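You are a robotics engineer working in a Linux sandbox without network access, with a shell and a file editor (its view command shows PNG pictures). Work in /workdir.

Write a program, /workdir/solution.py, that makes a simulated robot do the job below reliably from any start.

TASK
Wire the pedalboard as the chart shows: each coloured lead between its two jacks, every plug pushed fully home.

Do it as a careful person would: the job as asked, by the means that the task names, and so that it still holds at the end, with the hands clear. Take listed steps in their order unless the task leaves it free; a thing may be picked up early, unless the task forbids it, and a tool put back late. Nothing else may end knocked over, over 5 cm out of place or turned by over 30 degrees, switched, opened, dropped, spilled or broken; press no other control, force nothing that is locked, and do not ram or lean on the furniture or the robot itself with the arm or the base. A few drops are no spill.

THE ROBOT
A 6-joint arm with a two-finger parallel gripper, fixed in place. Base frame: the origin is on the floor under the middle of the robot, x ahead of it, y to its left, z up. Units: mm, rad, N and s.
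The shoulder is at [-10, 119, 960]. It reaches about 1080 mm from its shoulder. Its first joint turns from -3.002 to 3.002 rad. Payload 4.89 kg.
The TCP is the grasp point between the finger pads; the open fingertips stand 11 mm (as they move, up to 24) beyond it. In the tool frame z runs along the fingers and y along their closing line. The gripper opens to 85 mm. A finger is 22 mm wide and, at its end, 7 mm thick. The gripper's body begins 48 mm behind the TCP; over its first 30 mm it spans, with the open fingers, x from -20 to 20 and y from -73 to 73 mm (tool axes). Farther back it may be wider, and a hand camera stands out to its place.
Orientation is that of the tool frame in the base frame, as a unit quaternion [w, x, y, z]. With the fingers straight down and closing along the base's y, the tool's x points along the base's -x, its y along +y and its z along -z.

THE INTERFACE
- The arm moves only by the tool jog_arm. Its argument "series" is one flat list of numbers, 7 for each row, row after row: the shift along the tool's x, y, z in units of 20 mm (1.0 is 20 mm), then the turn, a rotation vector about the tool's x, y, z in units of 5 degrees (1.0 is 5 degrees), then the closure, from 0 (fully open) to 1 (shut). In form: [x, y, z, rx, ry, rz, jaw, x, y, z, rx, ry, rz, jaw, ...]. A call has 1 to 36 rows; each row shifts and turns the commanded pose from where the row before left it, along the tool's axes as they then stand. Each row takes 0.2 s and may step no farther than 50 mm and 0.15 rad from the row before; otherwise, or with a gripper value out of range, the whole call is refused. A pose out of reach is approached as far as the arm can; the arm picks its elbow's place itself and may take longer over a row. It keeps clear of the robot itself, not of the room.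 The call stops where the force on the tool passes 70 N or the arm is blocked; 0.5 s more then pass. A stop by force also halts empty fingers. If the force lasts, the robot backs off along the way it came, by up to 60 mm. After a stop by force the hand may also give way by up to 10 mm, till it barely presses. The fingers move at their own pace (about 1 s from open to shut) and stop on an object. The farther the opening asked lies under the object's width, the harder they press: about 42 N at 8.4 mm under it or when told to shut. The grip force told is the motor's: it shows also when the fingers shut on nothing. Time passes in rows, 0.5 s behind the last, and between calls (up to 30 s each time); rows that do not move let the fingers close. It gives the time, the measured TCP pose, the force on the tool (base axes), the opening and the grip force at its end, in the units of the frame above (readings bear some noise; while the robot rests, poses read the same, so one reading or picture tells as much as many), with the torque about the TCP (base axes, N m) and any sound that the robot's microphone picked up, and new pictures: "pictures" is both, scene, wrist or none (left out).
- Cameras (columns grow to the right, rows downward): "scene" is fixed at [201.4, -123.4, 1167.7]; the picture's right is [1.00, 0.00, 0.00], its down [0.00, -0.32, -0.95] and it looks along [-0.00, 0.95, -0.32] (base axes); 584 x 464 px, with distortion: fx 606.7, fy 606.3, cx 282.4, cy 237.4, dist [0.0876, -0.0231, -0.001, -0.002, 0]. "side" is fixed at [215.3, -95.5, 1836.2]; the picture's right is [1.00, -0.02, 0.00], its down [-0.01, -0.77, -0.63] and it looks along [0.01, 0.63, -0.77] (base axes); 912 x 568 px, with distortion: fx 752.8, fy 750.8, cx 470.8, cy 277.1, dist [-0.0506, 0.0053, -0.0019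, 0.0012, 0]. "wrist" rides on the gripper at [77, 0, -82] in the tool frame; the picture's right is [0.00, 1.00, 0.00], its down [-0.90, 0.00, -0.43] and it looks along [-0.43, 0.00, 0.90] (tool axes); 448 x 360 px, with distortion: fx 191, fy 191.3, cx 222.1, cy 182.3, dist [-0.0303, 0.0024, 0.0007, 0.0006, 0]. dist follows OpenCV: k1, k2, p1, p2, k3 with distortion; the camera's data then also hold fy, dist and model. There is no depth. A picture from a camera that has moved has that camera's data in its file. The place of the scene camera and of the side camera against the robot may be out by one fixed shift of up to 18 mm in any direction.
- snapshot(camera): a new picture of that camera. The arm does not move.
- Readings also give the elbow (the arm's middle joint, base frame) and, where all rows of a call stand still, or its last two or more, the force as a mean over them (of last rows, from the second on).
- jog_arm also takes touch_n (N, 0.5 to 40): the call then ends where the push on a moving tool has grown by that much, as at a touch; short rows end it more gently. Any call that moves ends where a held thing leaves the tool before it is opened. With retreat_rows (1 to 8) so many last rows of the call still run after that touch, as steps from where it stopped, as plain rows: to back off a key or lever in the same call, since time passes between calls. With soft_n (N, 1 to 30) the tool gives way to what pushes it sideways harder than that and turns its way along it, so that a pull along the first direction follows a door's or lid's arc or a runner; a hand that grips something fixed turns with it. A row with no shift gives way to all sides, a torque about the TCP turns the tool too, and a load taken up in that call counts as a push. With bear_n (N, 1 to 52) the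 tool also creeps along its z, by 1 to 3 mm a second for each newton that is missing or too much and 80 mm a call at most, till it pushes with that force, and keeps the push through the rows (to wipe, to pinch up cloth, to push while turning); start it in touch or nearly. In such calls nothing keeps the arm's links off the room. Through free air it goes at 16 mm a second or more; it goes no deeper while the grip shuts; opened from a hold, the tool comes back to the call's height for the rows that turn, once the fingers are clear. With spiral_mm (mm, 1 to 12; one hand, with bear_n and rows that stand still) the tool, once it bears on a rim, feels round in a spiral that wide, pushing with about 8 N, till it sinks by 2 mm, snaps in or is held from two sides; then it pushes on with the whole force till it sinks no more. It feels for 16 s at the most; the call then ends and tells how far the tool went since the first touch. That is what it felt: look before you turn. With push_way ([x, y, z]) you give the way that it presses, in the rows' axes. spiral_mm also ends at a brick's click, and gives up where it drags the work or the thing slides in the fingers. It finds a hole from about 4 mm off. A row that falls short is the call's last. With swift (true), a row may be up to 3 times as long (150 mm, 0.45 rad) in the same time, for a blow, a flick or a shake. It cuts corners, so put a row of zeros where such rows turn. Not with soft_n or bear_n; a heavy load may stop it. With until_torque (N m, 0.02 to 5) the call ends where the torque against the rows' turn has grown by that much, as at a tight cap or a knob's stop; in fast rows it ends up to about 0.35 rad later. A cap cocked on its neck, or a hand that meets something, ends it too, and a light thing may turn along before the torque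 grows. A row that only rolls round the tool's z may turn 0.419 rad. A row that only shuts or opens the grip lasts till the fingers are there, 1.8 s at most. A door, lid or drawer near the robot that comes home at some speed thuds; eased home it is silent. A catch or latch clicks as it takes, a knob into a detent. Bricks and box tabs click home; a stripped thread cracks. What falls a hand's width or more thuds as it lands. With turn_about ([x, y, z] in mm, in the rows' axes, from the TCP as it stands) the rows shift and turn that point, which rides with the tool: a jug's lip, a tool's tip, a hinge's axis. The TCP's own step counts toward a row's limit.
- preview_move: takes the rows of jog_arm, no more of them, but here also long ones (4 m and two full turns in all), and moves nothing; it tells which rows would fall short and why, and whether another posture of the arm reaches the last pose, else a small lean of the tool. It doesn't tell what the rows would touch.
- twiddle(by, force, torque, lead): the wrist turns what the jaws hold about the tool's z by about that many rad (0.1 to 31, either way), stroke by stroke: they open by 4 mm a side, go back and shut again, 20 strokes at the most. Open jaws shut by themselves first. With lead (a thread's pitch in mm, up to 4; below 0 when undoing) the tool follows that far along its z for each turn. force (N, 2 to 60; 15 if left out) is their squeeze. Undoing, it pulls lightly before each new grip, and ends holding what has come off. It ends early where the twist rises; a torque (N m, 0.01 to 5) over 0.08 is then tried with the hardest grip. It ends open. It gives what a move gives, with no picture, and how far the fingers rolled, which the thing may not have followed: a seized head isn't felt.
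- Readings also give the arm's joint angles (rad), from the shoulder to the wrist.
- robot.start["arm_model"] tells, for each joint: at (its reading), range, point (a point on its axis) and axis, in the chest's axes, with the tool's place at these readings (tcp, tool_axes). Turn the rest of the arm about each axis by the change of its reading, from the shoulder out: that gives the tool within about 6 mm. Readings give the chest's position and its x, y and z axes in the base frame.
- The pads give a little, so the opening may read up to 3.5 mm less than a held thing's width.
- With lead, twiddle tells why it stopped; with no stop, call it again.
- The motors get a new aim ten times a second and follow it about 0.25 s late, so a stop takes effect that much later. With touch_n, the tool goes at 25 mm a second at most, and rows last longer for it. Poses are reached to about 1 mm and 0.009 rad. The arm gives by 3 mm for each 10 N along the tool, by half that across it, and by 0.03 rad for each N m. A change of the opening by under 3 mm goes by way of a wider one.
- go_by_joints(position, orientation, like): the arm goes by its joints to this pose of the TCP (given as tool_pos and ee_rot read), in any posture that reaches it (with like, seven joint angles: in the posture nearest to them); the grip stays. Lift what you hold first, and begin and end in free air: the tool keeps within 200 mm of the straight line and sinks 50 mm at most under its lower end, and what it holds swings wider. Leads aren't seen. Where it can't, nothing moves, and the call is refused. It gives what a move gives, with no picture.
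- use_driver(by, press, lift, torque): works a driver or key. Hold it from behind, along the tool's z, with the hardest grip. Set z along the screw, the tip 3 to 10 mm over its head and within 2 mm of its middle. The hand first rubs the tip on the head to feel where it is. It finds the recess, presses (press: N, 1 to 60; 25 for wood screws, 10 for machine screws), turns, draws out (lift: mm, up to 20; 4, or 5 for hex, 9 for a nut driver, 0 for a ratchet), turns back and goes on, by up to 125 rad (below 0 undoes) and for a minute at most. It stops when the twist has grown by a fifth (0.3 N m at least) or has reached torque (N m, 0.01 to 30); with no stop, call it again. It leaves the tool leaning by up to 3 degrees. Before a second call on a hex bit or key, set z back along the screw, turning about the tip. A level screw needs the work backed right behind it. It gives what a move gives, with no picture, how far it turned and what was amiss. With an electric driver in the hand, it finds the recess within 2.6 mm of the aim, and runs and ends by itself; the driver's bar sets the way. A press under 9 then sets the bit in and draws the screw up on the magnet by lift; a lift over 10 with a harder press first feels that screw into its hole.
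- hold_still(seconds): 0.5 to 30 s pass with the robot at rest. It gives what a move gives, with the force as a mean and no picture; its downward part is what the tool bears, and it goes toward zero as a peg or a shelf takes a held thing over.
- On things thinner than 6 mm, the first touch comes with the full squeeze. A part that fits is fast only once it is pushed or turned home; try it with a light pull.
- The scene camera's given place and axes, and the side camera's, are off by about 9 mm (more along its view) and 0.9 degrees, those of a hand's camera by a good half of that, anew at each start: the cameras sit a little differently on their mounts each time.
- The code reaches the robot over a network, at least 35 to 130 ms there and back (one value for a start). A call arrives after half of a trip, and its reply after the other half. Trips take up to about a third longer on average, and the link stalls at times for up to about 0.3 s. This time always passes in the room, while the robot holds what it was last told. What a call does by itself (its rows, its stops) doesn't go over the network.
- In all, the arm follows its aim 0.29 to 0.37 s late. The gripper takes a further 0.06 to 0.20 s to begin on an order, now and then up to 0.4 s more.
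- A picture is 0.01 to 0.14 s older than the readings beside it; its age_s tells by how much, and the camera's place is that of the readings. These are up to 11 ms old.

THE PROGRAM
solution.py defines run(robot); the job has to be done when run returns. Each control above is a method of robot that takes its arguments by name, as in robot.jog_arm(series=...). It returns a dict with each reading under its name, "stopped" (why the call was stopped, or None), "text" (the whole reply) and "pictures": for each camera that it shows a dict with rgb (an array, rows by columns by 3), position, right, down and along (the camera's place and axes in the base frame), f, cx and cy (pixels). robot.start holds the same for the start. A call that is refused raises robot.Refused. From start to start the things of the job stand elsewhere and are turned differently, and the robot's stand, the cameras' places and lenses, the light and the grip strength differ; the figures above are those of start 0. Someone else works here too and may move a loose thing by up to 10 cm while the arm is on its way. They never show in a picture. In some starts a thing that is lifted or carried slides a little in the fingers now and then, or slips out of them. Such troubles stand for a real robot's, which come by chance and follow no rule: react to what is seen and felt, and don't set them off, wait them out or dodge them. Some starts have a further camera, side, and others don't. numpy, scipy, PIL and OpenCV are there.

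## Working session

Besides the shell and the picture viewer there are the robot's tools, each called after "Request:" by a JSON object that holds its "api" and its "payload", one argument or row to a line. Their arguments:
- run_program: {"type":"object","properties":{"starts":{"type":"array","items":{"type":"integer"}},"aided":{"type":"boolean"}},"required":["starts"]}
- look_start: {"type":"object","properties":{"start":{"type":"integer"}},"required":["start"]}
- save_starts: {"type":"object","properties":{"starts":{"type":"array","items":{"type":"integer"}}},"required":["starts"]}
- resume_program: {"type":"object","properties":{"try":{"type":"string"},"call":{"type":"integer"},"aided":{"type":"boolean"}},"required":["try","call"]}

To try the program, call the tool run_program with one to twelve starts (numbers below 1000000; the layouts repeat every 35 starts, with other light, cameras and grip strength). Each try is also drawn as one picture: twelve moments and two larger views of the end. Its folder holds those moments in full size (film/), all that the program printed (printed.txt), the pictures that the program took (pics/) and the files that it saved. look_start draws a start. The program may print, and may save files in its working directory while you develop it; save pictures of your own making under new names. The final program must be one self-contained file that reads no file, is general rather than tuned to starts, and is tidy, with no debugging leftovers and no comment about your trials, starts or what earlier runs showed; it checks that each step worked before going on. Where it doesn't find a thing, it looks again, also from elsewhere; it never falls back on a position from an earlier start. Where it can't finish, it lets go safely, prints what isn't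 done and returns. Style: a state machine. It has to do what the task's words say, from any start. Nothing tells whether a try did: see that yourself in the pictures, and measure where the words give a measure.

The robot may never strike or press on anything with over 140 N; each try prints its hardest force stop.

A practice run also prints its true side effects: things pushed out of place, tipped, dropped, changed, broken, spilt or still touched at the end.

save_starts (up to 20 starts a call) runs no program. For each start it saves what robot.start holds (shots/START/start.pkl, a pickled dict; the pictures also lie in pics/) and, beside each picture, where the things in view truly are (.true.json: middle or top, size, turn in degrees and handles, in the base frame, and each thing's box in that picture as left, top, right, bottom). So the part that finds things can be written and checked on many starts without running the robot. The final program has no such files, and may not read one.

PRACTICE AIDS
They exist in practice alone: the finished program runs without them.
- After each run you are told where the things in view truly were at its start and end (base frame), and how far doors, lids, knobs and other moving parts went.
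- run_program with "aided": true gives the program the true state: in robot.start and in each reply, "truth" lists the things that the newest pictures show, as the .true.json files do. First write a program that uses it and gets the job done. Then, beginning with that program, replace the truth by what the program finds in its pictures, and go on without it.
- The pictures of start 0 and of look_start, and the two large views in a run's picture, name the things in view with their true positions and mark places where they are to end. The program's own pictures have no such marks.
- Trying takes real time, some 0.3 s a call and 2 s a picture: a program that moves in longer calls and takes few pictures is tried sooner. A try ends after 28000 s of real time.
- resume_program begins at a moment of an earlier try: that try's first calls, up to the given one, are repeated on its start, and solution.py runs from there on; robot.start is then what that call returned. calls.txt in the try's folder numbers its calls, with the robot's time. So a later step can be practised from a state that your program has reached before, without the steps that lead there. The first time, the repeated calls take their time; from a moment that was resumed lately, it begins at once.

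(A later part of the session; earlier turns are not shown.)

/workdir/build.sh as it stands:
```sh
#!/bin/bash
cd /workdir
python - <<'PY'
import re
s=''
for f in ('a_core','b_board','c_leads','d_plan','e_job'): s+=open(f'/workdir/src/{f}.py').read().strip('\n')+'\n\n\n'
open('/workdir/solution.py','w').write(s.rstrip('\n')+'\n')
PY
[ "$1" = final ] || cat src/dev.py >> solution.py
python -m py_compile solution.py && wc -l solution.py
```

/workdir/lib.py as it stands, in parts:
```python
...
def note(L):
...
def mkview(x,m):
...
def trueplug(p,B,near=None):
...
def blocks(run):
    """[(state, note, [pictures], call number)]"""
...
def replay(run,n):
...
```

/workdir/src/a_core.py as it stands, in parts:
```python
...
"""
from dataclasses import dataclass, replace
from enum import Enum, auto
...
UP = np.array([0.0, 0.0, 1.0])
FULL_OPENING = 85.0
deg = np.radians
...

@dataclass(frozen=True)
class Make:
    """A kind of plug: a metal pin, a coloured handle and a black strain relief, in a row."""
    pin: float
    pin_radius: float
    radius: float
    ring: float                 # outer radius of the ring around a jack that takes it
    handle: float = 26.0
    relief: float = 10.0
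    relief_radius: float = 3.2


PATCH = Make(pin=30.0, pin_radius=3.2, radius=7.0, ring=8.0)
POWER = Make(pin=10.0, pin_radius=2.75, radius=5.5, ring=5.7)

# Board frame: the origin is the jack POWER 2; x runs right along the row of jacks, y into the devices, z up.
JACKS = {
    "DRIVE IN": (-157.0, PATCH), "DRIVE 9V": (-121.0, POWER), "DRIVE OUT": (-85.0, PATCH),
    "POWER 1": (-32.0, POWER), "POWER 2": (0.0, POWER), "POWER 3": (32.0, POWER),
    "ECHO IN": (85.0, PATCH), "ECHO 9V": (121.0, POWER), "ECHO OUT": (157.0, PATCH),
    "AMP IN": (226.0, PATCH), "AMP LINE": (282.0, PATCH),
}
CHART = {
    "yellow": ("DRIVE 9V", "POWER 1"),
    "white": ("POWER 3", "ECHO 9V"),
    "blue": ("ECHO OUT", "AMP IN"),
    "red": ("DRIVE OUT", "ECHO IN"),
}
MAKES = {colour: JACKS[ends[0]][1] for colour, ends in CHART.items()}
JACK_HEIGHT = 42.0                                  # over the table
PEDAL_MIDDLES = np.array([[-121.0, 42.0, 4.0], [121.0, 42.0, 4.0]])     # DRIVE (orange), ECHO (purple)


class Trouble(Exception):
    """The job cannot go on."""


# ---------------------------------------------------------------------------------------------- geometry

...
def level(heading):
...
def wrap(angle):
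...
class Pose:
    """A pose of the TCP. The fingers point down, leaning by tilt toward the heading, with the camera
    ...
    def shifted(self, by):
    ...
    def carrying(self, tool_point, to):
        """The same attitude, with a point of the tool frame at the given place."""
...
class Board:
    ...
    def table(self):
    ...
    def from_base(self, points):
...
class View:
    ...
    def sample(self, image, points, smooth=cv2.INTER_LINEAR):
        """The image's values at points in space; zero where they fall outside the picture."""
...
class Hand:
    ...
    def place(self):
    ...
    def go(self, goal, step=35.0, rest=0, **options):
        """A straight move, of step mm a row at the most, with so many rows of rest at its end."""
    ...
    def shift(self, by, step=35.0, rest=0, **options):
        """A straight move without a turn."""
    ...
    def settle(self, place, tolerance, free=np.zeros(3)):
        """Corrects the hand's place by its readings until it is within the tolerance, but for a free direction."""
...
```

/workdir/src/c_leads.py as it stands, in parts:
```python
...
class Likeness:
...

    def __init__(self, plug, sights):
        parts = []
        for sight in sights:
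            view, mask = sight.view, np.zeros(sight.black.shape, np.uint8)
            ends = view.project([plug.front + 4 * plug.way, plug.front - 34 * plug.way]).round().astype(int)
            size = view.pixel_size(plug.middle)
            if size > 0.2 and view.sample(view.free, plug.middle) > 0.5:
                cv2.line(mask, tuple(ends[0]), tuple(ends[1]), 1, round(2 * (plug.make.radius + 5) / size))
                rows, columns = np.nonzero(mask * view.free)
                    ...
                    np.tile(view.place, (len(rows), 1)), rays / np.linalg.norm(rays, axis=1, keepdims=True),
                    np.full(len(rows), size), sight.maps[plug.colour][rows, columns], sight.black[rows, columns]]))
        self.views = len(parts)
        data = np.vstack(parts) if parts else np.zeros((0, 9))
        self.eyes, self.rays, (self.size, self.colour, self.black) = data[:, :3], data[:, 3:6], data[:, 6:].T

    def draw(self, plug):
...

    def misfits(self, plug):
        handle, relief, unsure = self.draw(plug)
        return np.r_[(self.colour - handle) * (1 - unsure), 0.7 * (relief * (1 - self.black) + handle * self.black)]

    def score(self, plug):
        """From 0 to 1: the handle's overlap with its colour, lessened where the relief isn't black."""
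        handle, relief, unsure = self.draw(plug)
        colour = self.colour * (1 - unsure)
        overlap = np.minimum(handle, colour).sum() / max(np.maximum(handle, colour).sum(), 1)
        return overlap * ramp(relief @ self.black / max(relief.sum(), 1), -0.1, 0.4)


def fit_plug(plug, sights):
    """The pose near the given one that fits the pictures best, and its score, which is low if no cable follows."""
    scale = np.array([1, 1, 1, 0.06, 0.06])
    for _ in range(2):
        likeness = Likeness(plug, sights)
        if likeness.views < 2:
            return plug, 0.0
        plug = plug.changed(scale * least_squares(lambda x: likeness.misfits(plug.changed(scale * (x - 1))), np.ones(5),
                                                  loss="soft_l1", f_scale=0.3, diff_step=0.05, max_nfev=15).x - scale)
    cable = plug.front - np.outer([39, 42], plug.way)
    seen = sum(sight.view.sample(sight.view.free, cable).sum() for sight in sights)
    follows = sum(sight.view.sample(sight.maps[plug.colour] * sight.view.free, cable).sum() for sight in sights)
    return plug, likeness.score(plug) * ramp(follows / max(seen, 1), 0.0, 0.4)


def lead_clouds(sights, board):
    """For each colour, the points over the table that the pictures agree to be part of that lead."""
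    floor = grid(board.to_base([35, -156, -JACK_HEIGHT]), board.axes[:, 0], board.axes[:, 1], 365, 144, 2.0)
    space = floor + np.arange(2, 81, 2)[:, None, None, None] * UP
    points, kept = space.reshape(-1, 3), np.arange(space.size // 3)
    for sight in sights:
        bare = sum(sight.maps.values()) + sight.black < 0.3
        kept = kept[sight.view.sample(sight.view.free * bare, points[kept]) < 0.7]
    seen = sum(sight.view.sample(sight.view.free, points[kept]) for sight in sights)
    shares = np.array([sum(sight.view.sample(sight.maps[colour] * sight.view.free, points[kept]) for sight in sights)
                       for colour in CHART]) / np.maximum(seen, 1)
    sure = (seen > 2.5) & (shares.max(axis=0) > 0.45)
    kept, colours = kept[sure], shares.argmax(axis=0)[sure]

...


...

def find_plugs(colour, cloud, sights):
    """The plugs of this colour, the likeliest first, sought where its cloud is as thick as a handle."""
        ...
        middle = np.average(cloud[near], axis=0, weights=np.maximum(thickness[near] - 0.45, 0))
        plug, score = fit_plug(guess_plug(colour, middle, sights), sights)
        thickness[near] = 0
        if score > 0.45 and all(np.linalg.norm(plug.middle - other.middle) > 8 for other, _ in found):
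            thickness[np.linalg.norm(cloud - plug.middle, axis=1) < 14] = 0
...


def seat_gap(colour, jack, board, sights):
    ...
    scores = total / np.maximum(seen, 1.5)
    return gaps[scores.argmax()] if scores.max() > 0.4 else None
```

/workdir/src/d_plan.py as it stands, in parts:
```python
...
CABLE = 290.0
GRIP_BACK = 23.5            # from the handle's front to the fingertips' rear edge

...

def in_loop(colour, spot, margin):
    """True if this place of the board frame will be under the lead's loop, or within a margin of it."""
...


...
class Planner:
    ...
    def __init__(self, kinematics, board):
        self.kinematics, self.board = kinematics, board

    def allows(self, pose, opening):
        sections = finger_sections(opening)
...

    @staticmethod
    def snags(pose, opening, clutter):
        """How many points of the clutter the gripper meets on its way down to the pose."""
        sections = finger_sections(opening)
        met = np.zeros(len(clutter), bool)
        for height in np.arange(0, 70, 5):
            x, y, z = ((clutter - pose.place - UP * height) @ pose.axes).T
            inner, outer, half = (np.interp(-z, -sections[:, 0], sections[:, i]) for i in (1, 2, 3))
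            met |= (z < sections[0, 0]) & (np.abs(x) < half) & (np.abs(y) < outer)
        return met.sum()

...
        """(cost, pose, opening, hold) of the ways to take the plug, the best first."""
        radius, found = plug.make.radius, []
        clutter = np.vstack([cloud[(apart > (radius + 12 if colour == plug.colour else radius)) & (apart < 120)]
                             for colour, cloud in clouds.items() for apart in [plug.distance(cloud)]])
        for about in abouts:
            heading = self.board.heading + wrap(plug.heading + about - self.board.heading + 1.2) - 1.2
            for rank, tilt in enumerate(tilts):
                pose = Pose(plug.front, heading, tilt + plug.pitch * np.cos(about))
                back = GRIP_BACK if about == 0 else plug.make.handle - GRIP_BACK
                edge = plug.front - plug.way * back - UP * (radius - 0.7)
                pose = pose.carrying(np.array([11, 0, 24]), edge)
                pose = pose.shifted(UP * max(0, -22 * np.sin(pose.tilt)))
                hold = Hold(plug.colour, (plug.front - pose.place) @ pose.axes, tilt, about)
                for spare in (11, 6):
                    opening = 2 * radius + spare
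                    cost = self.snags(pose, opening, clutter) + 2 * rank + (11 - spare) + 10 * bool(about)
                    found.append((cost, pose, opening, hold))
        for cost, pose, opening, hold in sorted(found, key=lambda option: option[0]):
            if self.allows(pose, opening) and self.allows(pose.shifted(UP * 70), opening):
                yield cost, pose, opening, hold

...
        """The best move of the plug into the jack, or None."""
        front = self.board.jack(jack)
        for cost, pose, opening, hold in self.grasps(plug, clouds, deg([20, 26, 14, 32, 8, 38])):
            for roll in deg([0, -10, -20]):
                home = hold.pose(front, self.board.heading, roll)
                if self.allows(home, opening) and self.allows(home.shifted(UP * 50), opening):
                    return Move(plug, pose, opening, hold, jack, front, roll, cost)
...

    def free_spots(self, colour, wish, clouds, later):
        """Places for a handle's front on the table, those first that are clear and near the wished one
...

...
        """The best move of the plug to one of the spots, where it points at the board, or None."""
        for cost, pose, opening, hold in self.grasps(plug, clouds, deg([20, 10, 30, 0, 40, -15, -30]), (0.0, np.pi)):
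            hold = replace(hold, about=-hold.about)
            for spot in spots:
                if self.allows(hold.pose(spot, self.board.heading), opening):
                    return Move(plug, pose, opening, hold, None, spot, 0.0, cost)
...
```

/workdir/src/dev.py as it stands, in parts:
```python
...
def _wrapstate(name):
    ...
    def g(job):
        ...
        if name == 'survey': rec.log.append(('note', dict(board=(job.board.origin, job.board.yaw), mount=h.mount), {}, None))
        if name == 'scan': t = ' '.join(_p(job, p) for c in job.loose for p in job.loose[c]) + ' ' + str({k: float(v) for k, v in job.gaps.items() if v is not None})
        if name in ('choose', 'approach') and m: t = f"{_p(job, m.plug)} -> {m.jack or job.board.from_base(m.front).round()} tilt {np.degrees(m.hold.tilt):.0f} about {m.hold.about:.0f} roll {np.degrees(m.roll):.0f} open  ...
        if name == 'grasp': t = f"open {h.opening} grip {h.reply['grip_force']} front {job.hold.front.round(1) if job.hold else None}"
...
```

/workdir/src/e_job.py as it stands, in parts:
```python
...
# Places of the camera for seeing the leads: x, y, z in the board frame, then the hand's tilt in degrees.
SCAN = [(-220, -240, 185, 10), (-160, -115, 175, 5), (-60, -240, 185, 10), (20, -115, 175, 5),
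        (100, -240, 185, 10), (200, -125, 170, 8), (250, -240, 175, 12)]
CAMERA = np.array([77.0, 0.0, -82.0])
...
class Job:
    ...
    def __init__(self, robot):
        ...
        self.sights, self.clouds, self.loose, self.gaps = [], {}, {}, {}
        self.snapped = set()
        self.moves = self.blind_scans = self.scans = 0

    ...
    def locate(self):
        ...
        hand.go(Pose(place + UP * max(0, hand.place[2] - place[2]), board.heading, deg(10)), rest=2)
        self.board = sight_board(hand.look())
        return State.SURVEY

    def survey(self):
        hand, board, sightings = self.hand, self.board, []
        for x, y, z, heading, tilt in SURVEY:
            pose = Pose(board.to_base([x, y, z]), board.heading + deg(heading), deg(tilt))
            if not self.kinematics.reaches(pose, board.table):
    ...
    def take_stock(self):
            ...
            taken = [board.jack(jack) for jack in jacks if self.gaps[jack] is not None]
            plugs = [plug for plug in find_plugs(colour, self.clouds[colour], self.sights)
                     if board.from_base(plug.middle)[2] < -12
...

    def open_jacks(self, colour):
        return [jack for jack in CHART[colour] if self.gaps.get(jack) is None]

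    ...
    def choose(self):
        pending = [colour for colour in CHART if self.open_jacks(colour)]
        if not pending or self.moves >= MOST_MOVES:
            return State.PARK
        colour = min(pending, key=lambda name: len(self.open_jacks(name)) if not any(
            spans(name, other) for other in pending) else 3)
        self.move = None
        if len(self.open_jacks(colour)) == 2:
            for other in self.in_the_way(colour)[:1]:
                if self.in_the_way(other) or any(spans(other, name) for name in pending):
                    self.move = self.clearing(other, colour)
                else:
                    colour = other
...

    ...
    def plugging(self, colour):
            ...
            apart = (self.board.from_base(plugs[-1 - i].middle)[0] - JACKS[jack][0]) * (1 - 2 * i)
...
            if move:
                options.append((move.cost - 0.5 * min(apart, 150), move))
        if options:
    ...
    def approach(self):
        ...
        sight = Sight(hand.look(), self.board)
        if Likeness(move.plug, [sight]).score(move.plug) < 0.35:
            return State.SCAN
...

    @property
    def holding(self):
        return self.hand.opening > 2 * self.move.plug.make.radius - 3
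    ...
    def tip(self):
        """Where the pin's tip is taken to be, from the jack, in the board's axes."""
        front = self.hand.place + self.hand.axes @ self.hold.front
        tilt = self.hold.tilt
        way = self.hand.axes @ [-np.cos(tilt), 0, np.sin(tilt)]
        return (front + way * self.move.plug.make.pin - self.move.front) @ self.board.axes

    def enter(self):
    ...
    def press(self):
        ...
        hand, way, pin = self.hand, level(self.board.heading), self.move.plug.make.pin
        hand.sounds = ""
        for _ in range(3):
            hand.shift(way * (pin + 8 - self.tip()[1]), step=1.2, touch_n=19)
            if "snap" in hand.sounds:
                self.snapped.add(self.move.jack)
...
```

View /workdir/v/a.png

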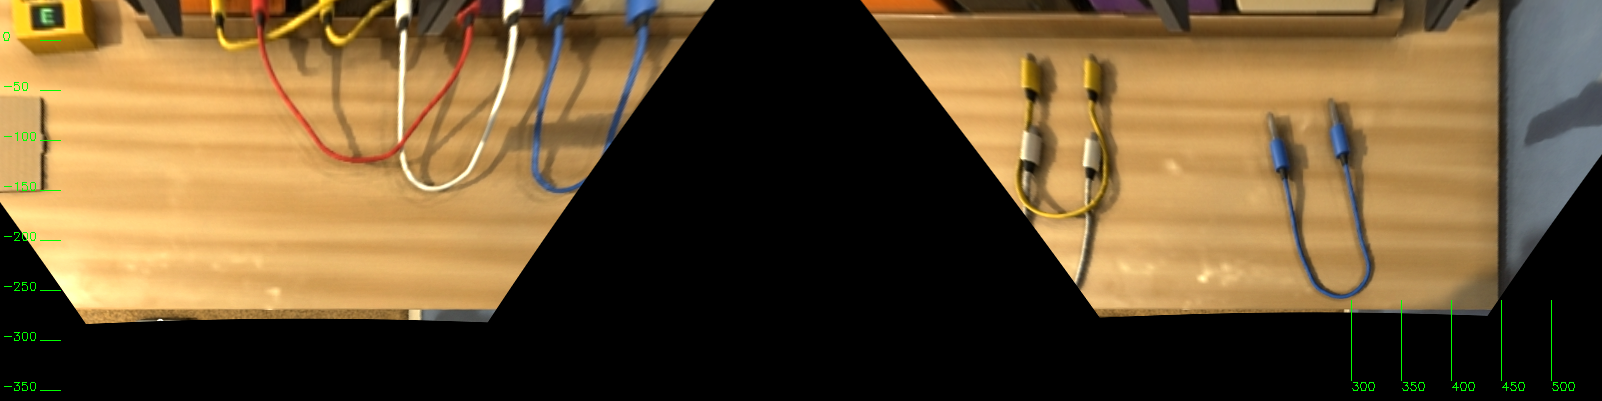

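```bash
cd /workdir && python - <<'EOF'
s=open('src/c_leads.py').read()
s=s.replace('''                    np.full(len(rows), size), sight.maps[plug.colour][rows, columns], sight.black[rows, columns]]))
        self.views = len(parts)
        data = np.vstack(parts) if parts else np.zeros((0, 9))
        self.eyes, self.rays, (self.size, self.colour, self.black) = data[:, :3], data[:, 3:6], data[:, 6:].T
''','''                    np.full(len(rows), size), sight.maps[plug.colour][rows, columns], sight.black[rows, columns],
                    sum(tint[rows, columns] for colour, tint in sight.maps.items() if colour != plug.colour)]))
        self.views = len(parts)
        data = np.vstack(parts) if parts else np.zeros((0, 10))
        self.eyes, self.rays = data[:, :3], data[:, 3:6]
        self.size, self.colour, self.black, other = data[:, 6:].T
        self.weight = 1 - ramp(other, 0.5, 0.9)         # another lead may hide the plug
''')
a=s.index('    def misfits(self, plug):'); b=s.index('def lead_clouds')
s=s[:a]+'''    def misfits(self, plug):
        handle, relief, unsure = self.draw(plug)
        return np.r_[self.weight * (self.colour - handle) * (1 - unsure),
                     self.weight * 0.7 * (relief * (1 - self.black) + handle * self.black)]

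    def fit(self, plug, free=(0, 1, 2, 3, 4)):
        """The best pose near the given one, where only these of Plug.changed's five values are free."""
        steps = np.diag([1, 1, 1, 0.06, 0.06])[list(free)]
        x = least_squares(lambda x: self.misfits(plug.changed((x - 1) @ steps)), np.ones(len(free)),
                          loss="soft_l1", f_scale=0.3, diff_step=0.05, max_nfev=15).x
        return plug.changed((x - 1) @ steps)

    def overlap(self, plug):
        """From 0 to 1: how well the handle and the patch of its colour cover each other."""
        handle, _, unsure = self.draw(plug)
        colour = self.colour * (1 - unsure)
        return self.weight @ np.minimum(handle, colour) / max(self.weight @ np.maximum(handle, colour), 1)

    def blackness(self, plug):
        relief = self.draw(plug)[1] * self.weight
        return relief @ self.black / max(relief.sum(), 1)


def fit_plug(plug, sights, table):
    """The pose near the given one that fits the pictures best, and a score from 0 to 1, which is low unless
    a black relief and a cable follow the handle. A plug that may as well lie flat is taken to do so."""
    for _ in range(2):
        likeness = Likeness(plug, sights)
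        if likeness.views < 2:
            return plug, 0.0
        plug = likeness.fit(plug)
    flat = likeness.fit(plug.changed([0, 0, table + plug.make.radius - plug.middle[2], 0, -plug.pitch]), (0, 1, 3))
    fit_plug.info = (plug, likeness.overlap(plug) - likeness.overlap(flat))
    if likeness.overlap(flat) > likeness.overlap(plug) - 0.04 or plug.middle[2] < flat.middle[2]:
        plug = flat
    cable = plug.front - np.outer([39, 42], plug.way)
    seen = sum(sight.view.sample(sight.view.free, cable).sum() for sight in sights)
    follows = sum(sight.view.sample(sight.maps[plug.colour] * sight.view.free, cable).sum() for sight in sights)
    return plug, likeness.overlap(plug) * ramp(likeness.blackness(plug), -0.1, 0.4) * ramp(follows / max(seen, 1), 0, 0.4)


'''+s[b:]
s=s.replace('def find_plugs(colour, cloud, sights)','def find_plugs(colour, cloud, sights, table)').replace('middle, sights), sights)','middle, sights), sights, table)')
s=s.replace('sure = (seen > 2.5)','sure = (seen > 1.5)')
open('src/c_leads.py','w').write(s)
s=open('src/e_job.py').read()
s=s.replace('self.clouds[colour], self.sights)','self.clouds[colour], self.sights, board.table)')
open('src/e_job.py','w').write(s)
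EOF
cat > t12.py <<'EOF'
from lib import *
import sys
for run in sys.argv[1:]:
    L,Bk=blocks(run); B,m=note(L); done=set()
    for b in Bk:
        if b['state']!='scan': continue
        SS=[Sight(mkview(x,m),B) for x in b['pics']]
        T={(t['name'],tuple(t['centre'])):t for x in b['pics'] for t in x[4] if t['name'].endswith('plug')}
        for k,t in T.items():
            if k in done or t['centre'][2]>775: continue
            done.add(k); q=trueplug(t,B); p,sc=fit_plug(q,SS,B.table); f,d=fit_plug.info
            print(run[4:],b['n'],q.colour,B.from_base(q.middle).round(),'tilt',t['tilt'],'z',t['centre'][2]-740,'free z %.1f p %.1f gain %.3f sc %.2f'%(f.middle[2]-740,np.degrees(f.pitch),d,sc),'dh %.1f'%np.degrees(p.heading-q.heading),(p.middle-q.middle).round(1))
EOF
python t12.py 008_start0 008_start3
```

```text
start0 32 red [-158. -103.  -35.] tilt 90 z 7.0 free z 5.3 p -0.5 gain 0.042 sc 0.81 dh -0.7 [0.9 0.5 0.1]
start0 32 red [ -99. -118.  -35.] tilt 90 z 7.0 free z 5.7 p -0.9 gain 0.030 sc 0.83 dh -0.8 [-0.2  0.2  0.1]
start0 32 blue [ 243. -102.  -35.] tilt 90 z 7.0 free z 7.3 p -1.0 gain -0.002 sc 0.88 dh 1.0 [0.5 0.6 0.1]
start0 32 blue [303. -92. -35.] tilt 90 z 7.0 free z 6.5 p -1.9 gain 0.005 sc 0.87 dh 0.2 [-0.2 -0.3  0.1]
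start0 32 yellow [-12. -67. -37.] tilt 90 z 5.0 free z 4.8 p 0.1 gain 0.006 sc 0.75 dh 1.4 [-0.3  1.   0.6]
start0 32 yellow [ 48. -68. -37.] tilt 90 z 5.0 free z 5.2 p 0.6 gain 0.002 sc 0.76 dh 1.9 [-0.2  0.3  0.6]
start0 32 white [126. -51. -37.] tilt 90 z 5.0 free z 5.7 p 1.1 gain 0.000 sc 0.85 dh 1.5 [-0.5  0.2  0.6]
start0 32 white [185. -42. -37.] tilt 90 z 5.0 free z 5.7 p 0.7 gain -0.000 sc 0.87 dh 1.6 [-0.3  0.9  0.6]
start0 62 red [-241. -104.  -35.] tilt 90 z 7.0 free z 5.6 p 2.0 gain 0.017 sc 0.83 dh -0.1 [0.  0.4 0.1]
start0 62 red [-104. -117.  -35.] tilt 90 z 7.0 free z 5.9 p 0.8 gain 0.025 sc 0.85 dh -0.9 [0.1 1.  0.1]
start0 93 red [-242. -104.  -35.] tilt 90 z 7.0 free z 5.8 p 1.5 gain 0.013 sc 0.84 dh 0.2 [0.6 1.2 0.1]
start0 93 red [-180. -118.  -35.] tilt 90 z 7.0 free z 4.8 p 0.1 gain 0.058 sc 0.77 dh -0.2 [0.3 0.6 0.1]
start0 129 yellow [ 32. -70. -36.] tilt 90 z 6.0 free z 5.6 p 1.4 gain -0.001 sc 0.80 dh 0.9 [-0.4  0.6 -0.4]
start0 202 white [172. -47. -36.] tilt 90 z 6.0 free z 6.0 p 1.2 gain 0.002 sc 0.85 dh 1.0 [-0.5  0.5 -0.4]
start0 272 blue [296. -86. -35.] tilt 90 z 7.0 free z 6.6 p -0.7 gain 0.003 sc 0.84 dh 0.5 [-0.2  0.6  0.1]
start0 344 red [-156.  -80.  -35.] tilt 90 z 7.0 free z 6.0 p -0.3 gain 0.011 sc 0.67 dh 0.3 [0.3 0.7 0.1]
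start3 32 red [-203.  -90.  -35.] tilt 90 z 7.0 free z 5.3 p 0.3 gain 0.040 sc 0.81 dh 0.0 [ 1.3 -0.1  0.1]
start3 32 red [-146. -108.  -35.] tilt 90 z 7.0 free z 5.6 p -0.7 gain 0.036 sc 0.83 dh -1.3 [1.  0.1 0.1]
start3 32 blue [ 228. -121.  -35.] tilt 90 z 7.0 free z 7.3 p -1.0 gain 0.001 sc 0.89 dh 1.4 [0.6 0.3 0.1]
start3 32 blue [ 287. -107.  -35.] tilt 90 z 7.0 free z 7.3 p -0.5 gain -0.001 sc 0.88 dh 1.4 [-0.3  0.4  0.1]
start3 32 yellow [-14. -43. -37.] tilt 90 z 5.0 free z 5.3 p 0.7 gain 0.001 sc 0.77 dh 1.0 [0.8 0.7 0.6]
start3 32 yellow [ 46. -44. -37.] tilt 90 z 5.0 free z 5.2 p 0.3 gain 0.001 sc 0.77 dh 1.3 [0.8 1.  0.6]
start3 32 white [ -14. -112.  -37.] tilt 90 z 5.0 free z 6.1 p 3.1 gain 0.000 sc 0.74 dh 1.7 [0.2 0.4 0.6]
start3 32 white [  46. -119.  -37.] tilt 90 z 5.0 free z 5.8 p 0.9 gain 0.004 sc 0.81 dh 1.7 [-0.3  0.5  0.6]
start3 70 yellow [ 34. -45. -35.] tilt 83 z 7.0 free z 6.7 p -7.4 gain 0.057 sc 0.81 dh 0.6 [ 0.1  1.  -0.3]
start3 70 white [   1. -109.  -37.] tilt 90 z 5.0 free z 4.9 p -2.6 gain 0.004 sc 0.54 dh 4.7 [-1.3  0.3  0.6]
start3 134 white [ -15. -112.  -37.] tilt 90 z 5.0 free z 5.3 p -0.9 gain 0.000 sc 0.49 dh -0.6 [-0.3  0.5  0.6]
start3 185 white [ -24. -101.  -36.] tilt 90 z 6.0 free z 5.8 p -1.5 gain 0.002 sc 0.74 dh 1.3 [-0.9  0.2 -0.4]
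start3 258 blue [285. -96. -35.] tilt 90 z 7.0 free z 6.7 p -1.4 gain 0.003 sc 0.85 dh 0.3 [0.8 1.  0.1]
start3 331 red [ -95. -116.  -35.] tilt 90 z 7.0 free z 6.3 p 1.0 gain 0.008 sc 0.86 dh 0.8 [0.8 0.7 0.1]
```

```bash
cd /workdir && python - <<'EOF'
s=open('src/c_leads.py').read()
s=s.replace('''    fit_plug.info = (plug, likeness.overlap(plug) - likeness.overlap(flat))
    if likeness.overlap(flat) > likeness.overlap(plug) - 0.04 or plug.middle[2] < flat.middle[2]:''','''    if likeness.overlap(flat) > likeness.overlap(plug) - 0.025 or plug.middle[2] < flat.middle[2] - 0.5:''')
s=s.replace('(plug.make.radius + 5) / size','(plug.make.radius + 4) / size').replace('if score > 0.45 and','if score > 0.38 and')
s=s.replace('''    return gaps[scores.argmax()] if scores.max() > 0.4 else None
''','''    if scores.max() < 0.35:
        return None
    plug = plugs[scores.argmax()].changed([-1.8, 0, 0, 0, 0])
    plug = Likeness(plug, sights, ahead=-18).fit(plug, (0, 1))
    return -board.from_base(plug.front)[1]
''')
s=s.replace('''    def __init__(self, plug, sights):
        parts = []''','''    def __init__(self, plug, sights, ahead=4):
        parts = []''').replace('plug.front + 4 * plug.way','plug.front + ahead * plug.way')
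open('src/c_leads.py','w').write(s)

s=open('src/d_plan.py').read()
a=s.index('@dataclass(frozen=True)\nclass Hold'); b=s.index('def in_loop')
s=s[:a]+'''@dataclass(frozen=True)
class Hold:
    """How a plug sits in the fingers."""
    front: np.ndarray           # of its handle, in the tool frame
    tilt: float                 # of the hand, when the plug is level
    about: float = 0.0          # the hand's heading less the plug's: none, or half a turn

    @classmethod
    def usual(cls, make, tilt, about=0.0):
        """The fingertips reach just short of the table that the plug lies on, behind the handle's front."""
        axes = Pose(np.zeros(3), about, tilt).axes
        middle = level(0) * (GRIP_BACK - 11 * np.cos(tilt) if about == 0 else make.handle / 2)
        return cls([0, 0, 24] + (middle + UP * (make.radius - 0.7 - 11 * abs(np.sin(tilt)))) @ axes, tilt, about)

    @property
    def way(self):
        return level(0) @ Pose(np.zeros(3), self.about, self.tilt).axes

    def pose(self, front, heading, roll=0.0, pitch=0.0):
        tilt = self.tilt + pitch * np.cos(self.about)
        return Pose(front, heading + self.about, tilt, roll).carrying(self.front, front)


@dataclass(frozen=True)
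class Move:
    """Takes a plug to a jack or, with no jack, lays it on the table."""
    plug: Plug
    hold: Hold
    grasp: Pose
    opening: float
    cost: float
    slide: np.ndarray | None    # along the table, out from under other leads; None for a plug that is in its jack
    jack: str | None = None
    front: np.ndarray | None = None         # where the handle's front is to be in the end
    roll: float = 0.0


'''+s[b:]
a=s.index('    def grasps(self'); b=s.index('    def free_spots')
s=s[:a]+'''    @staticmethod
    def clutter(plug, clouds):
        """The points of the leads around a plug, without its own."""
        return np.vstack([cloud[(apart > plug.make.radius + 12 * (colour == plug.colour)) & (apart < 130)]
                          for colour, cloud in clouds.items() for apart in [plug.distance(cloud)]])

    def way_out(self, plug, clutter):
        """The slide along the table after which the plug can be lifted without another lead, and its cost."""
        ahead, left, options = level(plug.heading), level(plug.heading + np.pi / 2), []
        over = clutter[clutter[:, 2] > plug.middle[2] + 3]
        pose = Hold.usual(plug.make, TILTS[0]).pose(plug.front, plug.heading)
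        for back in (0, 15, 30, 45):
            for side in (0, -15, 15, -30, 30):
                slide = left * side - ahead * back
                offset = over - plug.front - slide
                covered = np.sum((np.abs(offset @ left) < plug.make.radius + 2) & (offset @ ahead > -45)
                                 & (offset @ ahead < plug.make.pin + 3))
                tip = self.board.from_base(plug.front + slide + ahead * plug.make.pin)
                if not slide.any() or -230 < tip[1] < -14:
                    options.append((2 * covered + self.snags(pose.shifted(slide + UP * 5), 2 * plug.make.radius, over)
                                    + np.linalg.norm(slide) / 5, slide))
        return min(options, key=lambda option: option[0])

    def grasps(self, plug, clouds, tilts, abouts=(0.0,)):
        """The ways to take a loose plug, the best first."""
        clutter, moves = self.clutter(plug, clouds), []
        hindrance, slide = self.way_out(plug, clutter)
        heading = self.board.heading + wrap(plug.heading - self.board.heading + 1.2) - 1.2
        for about in abouts:
            for rank, tilt in enumerate(tilts):
                hold = Hold.usual(plug.make, tilt, -about * np.sign(heading - self.board.heading + 1.2))
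                pose = hold.pose(plug.front, heading, pitch=plug.pitch)
                lowest = (pose.place + np.array([[-11, 0, 24], [11, 0, 24]]) @ pose.axes.T)[:, 2].min()
                pose = pose.shifted(UP * max(self.board.table + 0.7 - lowest, 0))
                for spare in (11, 6):
                    opening = 2 * plug.make.radius + spare
                    failed = sum(15 + 25 * (move.opening == opening) + 25 * (move.hold.tilt == tilt)
                                 for move in self.failed if np.linalg.norm(move.plug.front - plug.front) < 6)
                    cost = self.snags(pose, opening, clutter) + hindrance + failed + 3 * rank + 11 - spare + 5 * about
                    moves.append(Move(plug, hold, pose, opening, cost, slide))
        return (move for move in sorted(moves, key=lambda move: move.cost)
                if all(self.allows(move.grasp.shifted(by), move.opening) for by in (0, slide + UP * 5, UP * 70)))

    def rolls(self, hold, jack, opening):
        """The rolls of the hand with which it can set a plug in this jack."""
        for roll in deg([0, -10, -20]):
            home = hold.pose(self.board.jack(jack), self.board.heading, roll)
            if self.allows(home, opening) and self.allows(home.shifted(UP * 60), opening):
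                yield roll

    def plugging(self, plug, jack, clouds):
        """The best move of a loose plug into the jack, or None."""
        return next((replace(move, jack=jack, front=self.board.jack(jack), roll=roll)
                     for move in self.grasps(plug, clouds, TILTS)
                     for roll in self.rolls(move.hold, jack, move.opening)), None)

    def seating(self, plug, jack, clouds):
        """The best move to push on a plug that is partly in the jack, or None."""
        clutter, opening, moves = self.clutter(plug, clouds), 2 * plug.make.radius + 9, []
        for rank, tilt in enumerate(TILTS):
            hold = Hold.usual(plug.make, tilt)
            for roll in self.rolls(hold, jack, opening):
                pose = hold.pose(plug.front, self.board.heading, roll)
                cost = self.snags(pose, opening, clutter) + 3 * rank + 50 * abs(roll)
                moves.append(Move(plug, hold, pose, opening, cost, None, jack, self.board.jack(jack), roll))
        return min(moves, key=lambda move: move.cost, default=None)

'''+s[b:]
a=s.index('    def laying(self')
s=s[:a]+'''    def laying(self, plug, spots, clouds):
        """The best move of a loose plug to one of the spots, where it points at the board, or None."""
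        return next((replace(move, front=spot)
                     for move in self.grasps(plug, clouds, deg([20, 10, 30, 0, 40, -15, -30]), (0.0, np.pi))
                     for spot in spots if self.allows(move.hold.pose(spot, self.board.heading), move.opening)), None)
'''
s=s.replace('''        self.kinematics, self.board = kinematics, board
''','''        self.kinematics, self.board = kinematics, board
        self.failed = []        # grasps that did not work
''')
s=s.replace('''GRIP_BACK = 23.5''','''TILTS = deg([20, 26, 14, 32, 8, 38])        # of the hand against a plug, the best first
GRIP_BACK = 23.5''')
open('src/d_plan.py','w').write(s)

s=open('src/e_job.py').read()
s=s.replace('''SCAN = [(-220, -240, 185, 10), (-160, -115, 175, 5), (-60, -240, 185, 10), (20, -115, 175, 5),
        (100, -240, 185, 10), (200, -125, 170, 8), (250, -240, 175, 12)]''','''SCAN = [(-270, -230, 185, 10), (-200, -115, 175, 5), (-130, -230, 185, 10), (-60, -115, 175, 5), (10, -230, 185, 10),
        (80, -115, 175, 5), (150, -230, 185, 10), (220, -125, 170, 8), (290, -230, 175, 12)]''')
s=s.replace('''        pending = [colour for colour in CHART if self.open_jacks(colour)]
        if not pending or self.moves >= MOST_MOVES:
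            return State.PARK
        colour = min(''','''        pending = [colour for colour in CHART if self.open_jacks(colour)]
        unseated = [jack for jack in self.gaps if self.gaps[jack] is not None and not self.is_home(jack)]
        if not pending + unseated or self.moves >= MOST_MOVES:
            return State.PARK
        if unseated:
            jack = unseated[0]
            plug = Plug(LEAD_AT[jack], self.board.jack(jack) - level(self.board.heading) * self.gaps[jack], self.board.heading)
            self.move = self.planner.seating(plug, jack, self.clouds)
            self.moves += 1
            return State.GRASP
        colour = min(''')
s=s.replace('''    def open_jacks(self''','''    def is_home(self, jack):
        gap = self.gaps.get(jack)
        return gap is not None and gap < (2.0 if jack in self.snapped else 1.0) and (jack in self.snapped or self.pushes[jack] > 1)

    def open_jacks(self''')
s=s.replace('''        self.snapped = set()
''','''        self.snapped, self.pushes = set(), Counter()
''')
s=s.replace('''            move = self.planner.plugging(plug, jack, self.clouds)
            if move:
                options.append((move.cost - 0.5 * min(apart, 150), move))''','''            exposed = len(plugs) == 2 and any(in_loop(name, self.board.from_base(plugs[1 - i].middle), 45)
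                                              for name in CHART if not self.open_jacks(name))
            move = self.planner.plugging(plug, jack, self.clouds)
            if move:
                options.append((move.cost - 0.5 * min(apart, 150) + 60 * exposed, move))''')
a=s.index('        if Likeness(move.plug, [sight])'); b=s.index('    @property\n    def holding')
s=s[:a]+'''        if Likeness(move.plug, [sight]).overlap(move.plug) < 0.3:
            self.planner.failed.append(move)
            return State.SCAN
        plug, _ = fit_plug(move.plug, self.sights + [sight], self.board.table)
        self.move = (self.planner.plugging(plug, move.jack, self.clouds) if move.jack else
                     self.planner.laying(plug, [move.front], self.clouds)) or move
        return State.GRASP

    def grasp(self):
        hand, move = self.hand, self.move
        hand.closure = 1 - move.opening / FULL_OPENING
        hand.go(move.grasp.shifted(UP * 70))
        hand.go(move.grasp.shifted(UP * 12), step=12, rest=1)
        hand.settle(move.grasp.place + UP * 12, 0.8)
        hand.shift(UP * (move.grasp.place[2] - hand.place[2]), step=2, touch_n=4, rest=1)
        if hand.place[2] - move.grasp.place[2] > move.plug.make.radius - 2:
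            self.planner.failed.append(move)
            return State.RELEASE
        hand.grip(0)
        hand.look()
        if abs(hand.opening - 2 * move.plug.make.radius) > 1.5:
            self.planner.failed.append(move)
            return State.RELEASE
        self.hold = replace(move.hold, front=(move.plug.front - hand.place) @ hand.axes * [1, 0, 1])
        if move.slide is None:
            return State.PRESS
        if move.slide.any():
            hand.shift(UP * 4)
            hand.shift(move.slide, step=8)
        hand.shift(UP * (self.board.table + CARRY_HEIGHT - move.plug.front[2]), step=15, rest=1)
        hand.look()
        return State.CARRY if move.jack else State.LAY

'''+s[b:]
s=s.replace('''        front = self.hand.place + self.hand.axes @ self.hold.front
        tilt = self.hold.tilt
        way = self.hand.axes @ [-np.cos(tilt), 0, np.sin(tilt)]
        return (front + way * self.move.plug.make.pin - self.move.front) @ self.board.axes
''','''        tip = self.hand.place + self.hand.axes @ (self.hold.front + self.hold.way * self.move.plug.make.pin)
        return (tip - self.move.front) @ self.board.axes
''')
s=s.replace('''        hand.sounds = ""
        for _ in range(3):''','''        hand.sounds = ""
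        self.snapped.discard(self.move.jack)
        self.pushes[self.move.jack] += 1
        for _ in range(3):''')
s=s.replace('''        hand.look()
        return State.RELEASE

    def put_back''','''        hand.look()
        if self.move.jack not in self.snapped and self.pushes[self.move.jack] > 2:
            self.pushes[self.move.jack] = 0
            return State.PUT_BACK
        return State.RELEASE

    def put_back''')
open('src/e_job.py','w').write(s)
s=open('src/a_core.py').read()
s=s.replace('from dataclasses','from collections import Counter\nfrom dataclasses')
s=s.replace('''JACK_HEIGHT = 42''','''LEAD_AT = {jack: colour for colour, ends in CHART.items() for jack in ends}
JACK_HEIGHT = 42''')
open('src/a_core.py','w').write(s)
s=open('src/dev.py').read()
s=s.replace("str({k: float(v) for k, v in job.gaps.items() if v is not None})","' '.join(f'{k[0]}{k.split()[1][0]}={v:.1f}' for k, v in job.gaps.items() if v is not None)")
s=s.replace("cost {m.cost}\"","cost {m.cost:.0f}\" + (f' slide {(m.slide @ job.board.axes).round()[:2]}' if m.slide is not None and m.slide.any() else '')")
s=s.replace("""t = f"open {h.opening} grip {h.reply['grip_force']} front {job.hold.front.round(1) if job.hold else None}\"""","""t = f"open {h.opening} grip {h.reply['grip_force']} dfront {(job.hold.front - m.hold.front).round(1) if job.hold else None}\"""")
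open('src/dev.py','w').write(s)
EOF
cat > t13.py <<'EOF'
from lib import *
print(Hold.usual(PATCH,deg(20)),Hold.usual(POWER,deg(20)),Hold.usual(POWER,deg(20),np.pi),Hold.usual(POWER,deg(20)).way)
for run,n in (('008_start0',308),('008_start0',344),('008_start0',484),('008_start3',108),('008_start3',185),('008_start3',222),('008_start3',370)):
    job=replay(run,n); B=job.board; job.snapped=set(LEAD_AT); st=job.choose(); m=job.move
    print(n,{k:round(float(v),1) for k,v in job.gaps.items() if v is not None},st.name,m and (m.plug.colour,B.from_base(m.plug.middle).round(),m.jack or B.from_base(m.front).round(),np.degrees(m.hold.tilt).round(),m.cost,m.slide))
EOF
python t13.py
```

```text
Hold(front=array([-13.24,   0.  ,  26.12]), tilt=np.float64(0.3490658503988659), about=0.0) Hold(front=array([-12.72,   0.  ,  27.53]), tilt=np.float64(0.3490658503988659), about=0.0) Hold(front=array([11.86, -0.  , 18.58]), tilt=np.float64(0.3490658503988659), about=3.141592653589793) [-0.94  0.    0.34]
308 {'DRIVE 9V': -0.9, 'POWER 1': -0.5, 'POWER 3': -0.4, 'ECHO 9V': -0.7, 'ECHO OUT': -1.5, 'AMP IN': -1.5} APPROACH ('red', array([-179., -118.,  -35.]), 'ECHO IN', np.float64(8.0), np.float64(81.81665382639197), array([ 53.04, -10.59,  -0.  ]))
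344 {'DRIVE 9V': -0.4, 'POWER 1': -0.3, 'POWER 3': -0.3, 'ECHO 9V': -0.7, 'ECHO OUT': -1.7, 'AMP IN': -1.5, 'DRIVE OUT': -0.3} APPROACH ('red', array([-155.,  -80.,  -35.]), 'ECHO IN', np.float64(20.0), np.float64(12.0), array([ 19.01, -23.21,   0.  ]))
484 {'DRIVE 9V': -1.0, 'POWER 1': -0.1, 'POWER 3': -0.3, 'ECHO 9V': -0.6, 'ECHO OUT': -1.4, 'AMP IN': -1.3, 'DRIVE OUT': -0.4, 'ECHO IN': -0.2} PARK None
108 {'DRIVE 9V': -1.2, 'POWER 1': -1.0} APPROACH ('white', array([  -0., -108.,  -36.]), 'ECHO 9V', np.float64(20.0), np.float64(20.0), array([ 0., -0.,  0.]))
185 {'DRIVE 9V': -1.0, 'POWER 1': -0.9, 'ECHO 9V': -0.8} APPROACH ('white', array([ -25., -101.,  -36.]), 'POWER 3', np.float64(38.0), np.float64(81.0), array([ 25.79, -15.33,   0.  ]))
222 {'DRIVE 9V': -1.7, 'POWER 1': -0.5, 'POWER 3': 3.3, 'ECHO 9V': -0.6} GRASP ('white', array([ 32., -16.,   0.]), 'POWER 3', np.float64(38.0), np.float64(123.0), None)
370 {'DRIVE 9V': -1.6, 'POWER 1': -0.3, 'POWER 3': 3.4, 'ECHO 9V': -0.6, 'ECHO OUT': -1.4, 'AMP IN': -1.0, 'DRIVE OUT': -0.6, 'ECHO IN': 0.0} GRASP ('white', array([ 32., -16.,   0.]), 'POWER 3', np.float64(38.0), np.float64(157.0), None)
```

```bash
cd /workdir && python - <<'EOF'
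s=open('src/d_plan.py').read()
s=s.replace('self.way_out(plug, clutter)\n','self.way_out(plug, self.clutter(plug, {**clouds, plug.colour: np.zeros((0, 3))}))\n')
open('src/d_plan.py','w').write(s)
EOF
./build.sh
```

```text
1156 solution.py
```

Request:
{"api": "run_program", "payload": {
  "starts": [16,7,2,4],
  "aided": true
}}

```text
start 16: the program ran to its end; ended at 652 s after 494 calls; force stops 0; side effects: none; picture: runs/009_start16/film.png
truly, at the start (base frame, mm): red patch lead middle [195.0, 598.0, 745.0]; red plug middle [90.0, 586.0, 747.0], turned 81.0 degrees; red plug middle [104.0, 644.0, 747.0], turned 81.0 degrees; blue patch lead middle [397.0, 761.0, 743.0]; blue plug middle [345.0, 850.0, 747.0], turned 13.0 degrees; blue plug middle [404.0, 864.0, 747.0], turned 13.0 degrees; yellow power lead middle [207.0, 612.0, 745.0]; yellow plug middle [142.0, 683.0, 745.0], turned 24.0 degrees; yellow plug middle [202.0, 704.0, 745.0], turned 22.0 degrees; white power lead middle [292.0, 693.0, 743.0]; white plug middle [237.0, 769.0, 745.0], turned 18.0 degrees; white plug middle [294.0, 787.0, 745.0], turned 18.0 degrees
truly, at the end (base frame, mm): red patch lead middle [192.0, 708.0, 770.0]; red plug middle [69.0, 710.0, 782.0], turned 45.0 degrees; red plug middle [190.0, 830.0, 782.0], turned 45.0 degrees; blue patch lead middle [333.0, 837.0, 767.0]; blue plug middle [240.0, 881.0, 782.0], turned 45.0 degrees; blue plug middle [289.0, 930.0, 782.0], turned 45.0 degrees; yellow power lead middle [142.0, 646.0, 769.0]; yellow plug middle [51.0, 677.0, 782.0], turned 45.0 degrees; yellow plug middle [114.0, 740.0, 782.0], turned 44.0 degrees; white power lead middle [250.0, 755.0, 765.0]; white plug middle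 [159.0, 785.0, 782.0], turned 45.0 degrees; white plug middle [222.0, 848.0, 782.0], turned 45.0 degrees; tuner box middle [-82.0, 577.0, 748.0], turned 50.0 degrees; brown mailer right inner wall middle [-39.0, 458.0, 741.0], turned to -0.0 degrees (shut 90.0, open 0.0)
truly, parts that move: brown mailer right inner wall turns from 90 (shut) to 0 (open) degrees: -0 at the start, -0 to -0 on the way, -0 at the end; brown mailer right back ear turns from 90 (shut) to 0 (open) degrees: 0 at the start, 0 to 0 on the way, 0 at the end; brown mailer right wall top turns from 90 (shut) to 0 (open) degrees: -0 at the start, -0 to -0 on the way, -0 at the end; brown mailer right outer wall turns from 90 (shut) to 0 (open) degrees: -0 at the start, -0 to -0 on the way, -0 at the end
moves 12 snaps 9

start 7: the program ran to its end; ended at 664 s after 521 calls; force stops 0; side effects: none; picture: runs/009_start7/film.png
truly, at the start (base frame, mm): red patch lead middle [343.0, 440.0, 743.0]; red plug middle [272.0, 514.0, 747.0], turned 26.0 degrees; red plug middle [326.0, 541.0, 747.0], turned 27.0 degrees; blue patch lead middle [694.0, 387.0, 743.0]; blue plug middle [702.0, 490.0, 747.0], turned -22.0 degrees; blue plug middle [758.0, 468.0, 747.0], turned -22.0 degrees; yellow power lead middle [516.0, 395.0, 743.0]; yellow plug middle [449.0, 465.0, 745.0], turned 29.0 degrees; yellow plug middle [506.0, 484.0, 746.0], turned 28.0 degrees; white power lead middle [570.0, 453.0, 744.0]; white plug middle [599.0, 541.0, 745.0], turned -33.0 degrees; white plug middle [626.0, 521.0, 745.0], turned -21.0 degrees
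truly, at the end (base frame, mm): red patch lead middle [529.0, 478.0, 756.0]; red plug middle [396.0, 489.0, 747.0], turned 67.0 degrees; red plug middle [571.0, 603.0, 782.0], turned 0.0 degrees; blue patch lead middle [678.0, 506.0, 767.0]; blue plug middle [643.0, 603.0, 782.0], turned 0.0 degrees; blue plug middle [712.0, 603.0, 782.0], turned 0.0 degrees; yellow power lead middle [429.0, 512.0, 766.0]; yellow plug middle [365.0, 593.0, 782.0], turned 0.0 degrees; yellow plug middle [454.0, 593.0, 782.0], turned 1.0 degrees; white power lead middle [533.0, 518.0, 769.0]; white plug middle [518.0, 593.0, 782.0], turned 0.0 degrees; white plug middle [607.0, 593.0, 782.0], turned -1.0 degrees; tuner box middle [200.0, 616.0, 748.0], turned 5.0 degrees; brown mailer right inner wall middle [146.0, 501.0, 741.0], turned to -0.0 degrees (shut 90.0, open 0.0)
truly, parts that move: brown mailer right inner wall turns from 90 (shut) to 0 (open) degrees: -0 at the start, -0 to -0 on the way, -0 at the end; brown mailer right wall top turns from 90 (shut) to 0 (open) degrees: -0 at the start, -0 to -0 on the way, -0 at the end; brown mailer right outer wall turns from 90 (shut) to 0 (open) degrees: -0 at the start, -0 to -0 on the way, -0 at the end; brown mailer right front ear turns from 90 (shut) to 0 (open) degrees: -0 at the start, -0 to -0 on the way, -0 at the end
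moves 8 snaps 7

start 2: the program ran to its end; ended at 403 s after 317 calls; force stops 0; side effects: none; picture: runs/009_start2/film.png
truly, at the start (base frame, mm): red patch lead middle [357.0, 397.0, 743.0]; red plug middle [320.0, 493.0, 747.0], turned 4.0 degrees; red plug middle [380.0, 497.0, 747.0], turned 4.0 degrees; blue patch lead middle [769.0, 331.0, 743.0]; blue plug middle [694.0, 403.0, 747.0], turned 29.0 degrees; blue plug middle [747.0, 432.0, 747.0], turned 29.0 degrees; yellow power lead middle [478.0, 387.0, 743.0]; yellow plug middle [445.0, 474.0, 745.0], turned 2.0 degrees; yellow plug middle [505.0, 476.0, 745.0], turned 2.0 degrees; white power lead middle [631.0, 346.0, 743.0]; white plug middle [565.0, 412.0, 745.0], turned 26.0 degrees; white plug middle [619.0, 439.0, 745.0], turned 26.0 degrees
truly, at the end (base frame, mm): red patch lead middle [277.0, 381.0, 743.0]; red plug middle [239.0, 480.0, 747.0], turned 10.0 degrees; red plug middle [301.0, 479.0, 747.0], turned 1.0 degrees; blue patch lead middle [769.0, 331.0, 743.0]; blue plug middle [694.0, 403.0, 747.0], turned 29.0 degrees; blue plug middle [747.0, 432.0, 747.0], turned 29.0 degrees; yellow power lead middle [409.0, 457.0, 768.0]; yellow plug middle [365.0, 543.0, 782.0], turned 0.0 degrees; yellow plug middle [454.0, 543.0, 782.0], turned 0.0 degrees; white power lead middle [562.0, 456.0, 768.0]; white plug middle [518.0, 543.0, 782.0], turned 0.0 degrees; white plug middle [607.0, 543.0, 782.0], turned 1.0 degrees; tuner box middle [200.0, 566.0, 748.0], turned 5.0 degrees; brown mailer right inner wall middle [146.0, 451.0, 741.0], turned to -0.0 degrees (shut 90.0, open 0.0)
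truly, parts that move: brown mailer right inner wall turns from 90 (shut) to 0 (open) degrees: -0 at the start, -0 to -0 on the way, -0 at the end; brown mailer right wall top turns from 90 (shut) to 0 (open) degrees: -0 at the start, -0 to -0 on the way, -0 at the end; brown mailer right outer wall turns from 90 (shut) to 0 (open) degrees: -0 at the start, -0 to -0 on the way, -0 at the end; brown mailer right front ear turns from 90 (shut) to 0 (open) degrees: -0 at the start, -0 to -0 on the way, -0 at the end
moves 6 snaps 4

start 4: the program ran to its end; ended at 398 s after 307 calls; force stops 0; side effects: none; picture: runs/009_start4/film.png
truly, at the start (base frame, mm): red patch lead middle [98.0, 555.0, 743.0]; red plug middle [-3.0, 578.0, 747.0], turned 60.0 degrees; red plug middle [27.0, 630.0, 747.0], turned 60.0 degrees; blue patch lead middle [327.0, 834.0, 743.0]; blue plug middle [235.0, 880.0, 747.0], turned 46.0 degrees; blue plug middle [276.0, 924.0, 747.0], turned 46.0 degrees; yellow power lead middle [172.0, 642.0, 743.0]; yellow plug middle [90.0, 686.0, 745.0], turned 43.0 degrees; yellow plug middle [134.0, 727.0, 745.0], turned 43.0 degrees; white power lead middle [256.0, 770.0, 743.0]; white plug middle [173.0, 812.0, 745.0], turned 44.0 degrees; white plug middle [216.0, 854.0, 745.0], turned 45.0 degrees; brown mailer right inner wall middle [-109.0, 458.0, 741.0], turned to -0.0 degrees (shut 90.0, open 0.0); brown mailer right wall top middle [-135.0, 432.0, 741.0], turned to -0.0 degrees (shut 90.0, open 0.0); tuner box middle [-153.0, 577.0, 748.0], turned 50.0 degrees; brown mailer right outer wall middle [-162.0, 405.0, 741.0], turned to -0.0 degrees (shut 90.0, open 0.0)
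truly, at the end (base frame, mm): red patch lead middle [44.0, 500.0, 743.0]; red plug middle [-55.0, 532.0, 747.0], turned 59.0 degrees; red plug middle [-18.0, 583.0, 747.0], turned 51.0 degrees; blue patch lead middle [327.0, 834.0, 743.0]; blue plug middle [235.0, 880.0, 747.0], turned 46.0 degrees; blue plug middle [276.0, 924.0, 747.0], turned 46.0 degrees; yellow power lead middle [72.0, 647.0, 768.0]; yellow plug middle [-20.0, 677.0, 782.0], turned 45.0 degrees; yellow plug middle [43.0, 740.0, 782.0], turned 46.0 degrees; white power lead middle [181.0, 756.0, 769.0]; white plug middle [89.0, 785.0, 782.0], turned 45.0 degrees; white plug middle [152.0, 849.0, 782.0], turned 46.0 degrees; tuner box middle [-153.0, 577.0, 748.0], turned 50.0 degrees; brown mailer right inner wall middle [-109.0, 458.0, 741.0], turned to -0.0 degrees (shut 90.0, open 0.0)
truly, parts that move: brown mailer right inner wall turns from 90 (shut) to 0 (open) degrees: -0 at the start, -0 to -0 on the way, -0 at the end; brown mailer right wall top turns from 90 (shut) to 0 (open) degrees: -0 at the start, -0 to -0 on the way, -0 at the end; brown mailer right outer wall turns from 90 (shut) to 0 (open) degrees: -0 at the start, -0 to -0 on the way, -0 at the end; brown mailer right back ear turns from 90 (shut) to 0 (open) degrees: 0 at the start, 0 to 0 on the way, 0 at the end; brown mailer right front ear turns from 90 (shut) to 0 (open) degrees: -0 at the start, -0 to -0 on the way, -0 at the end
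moves 6 snaps 4
```

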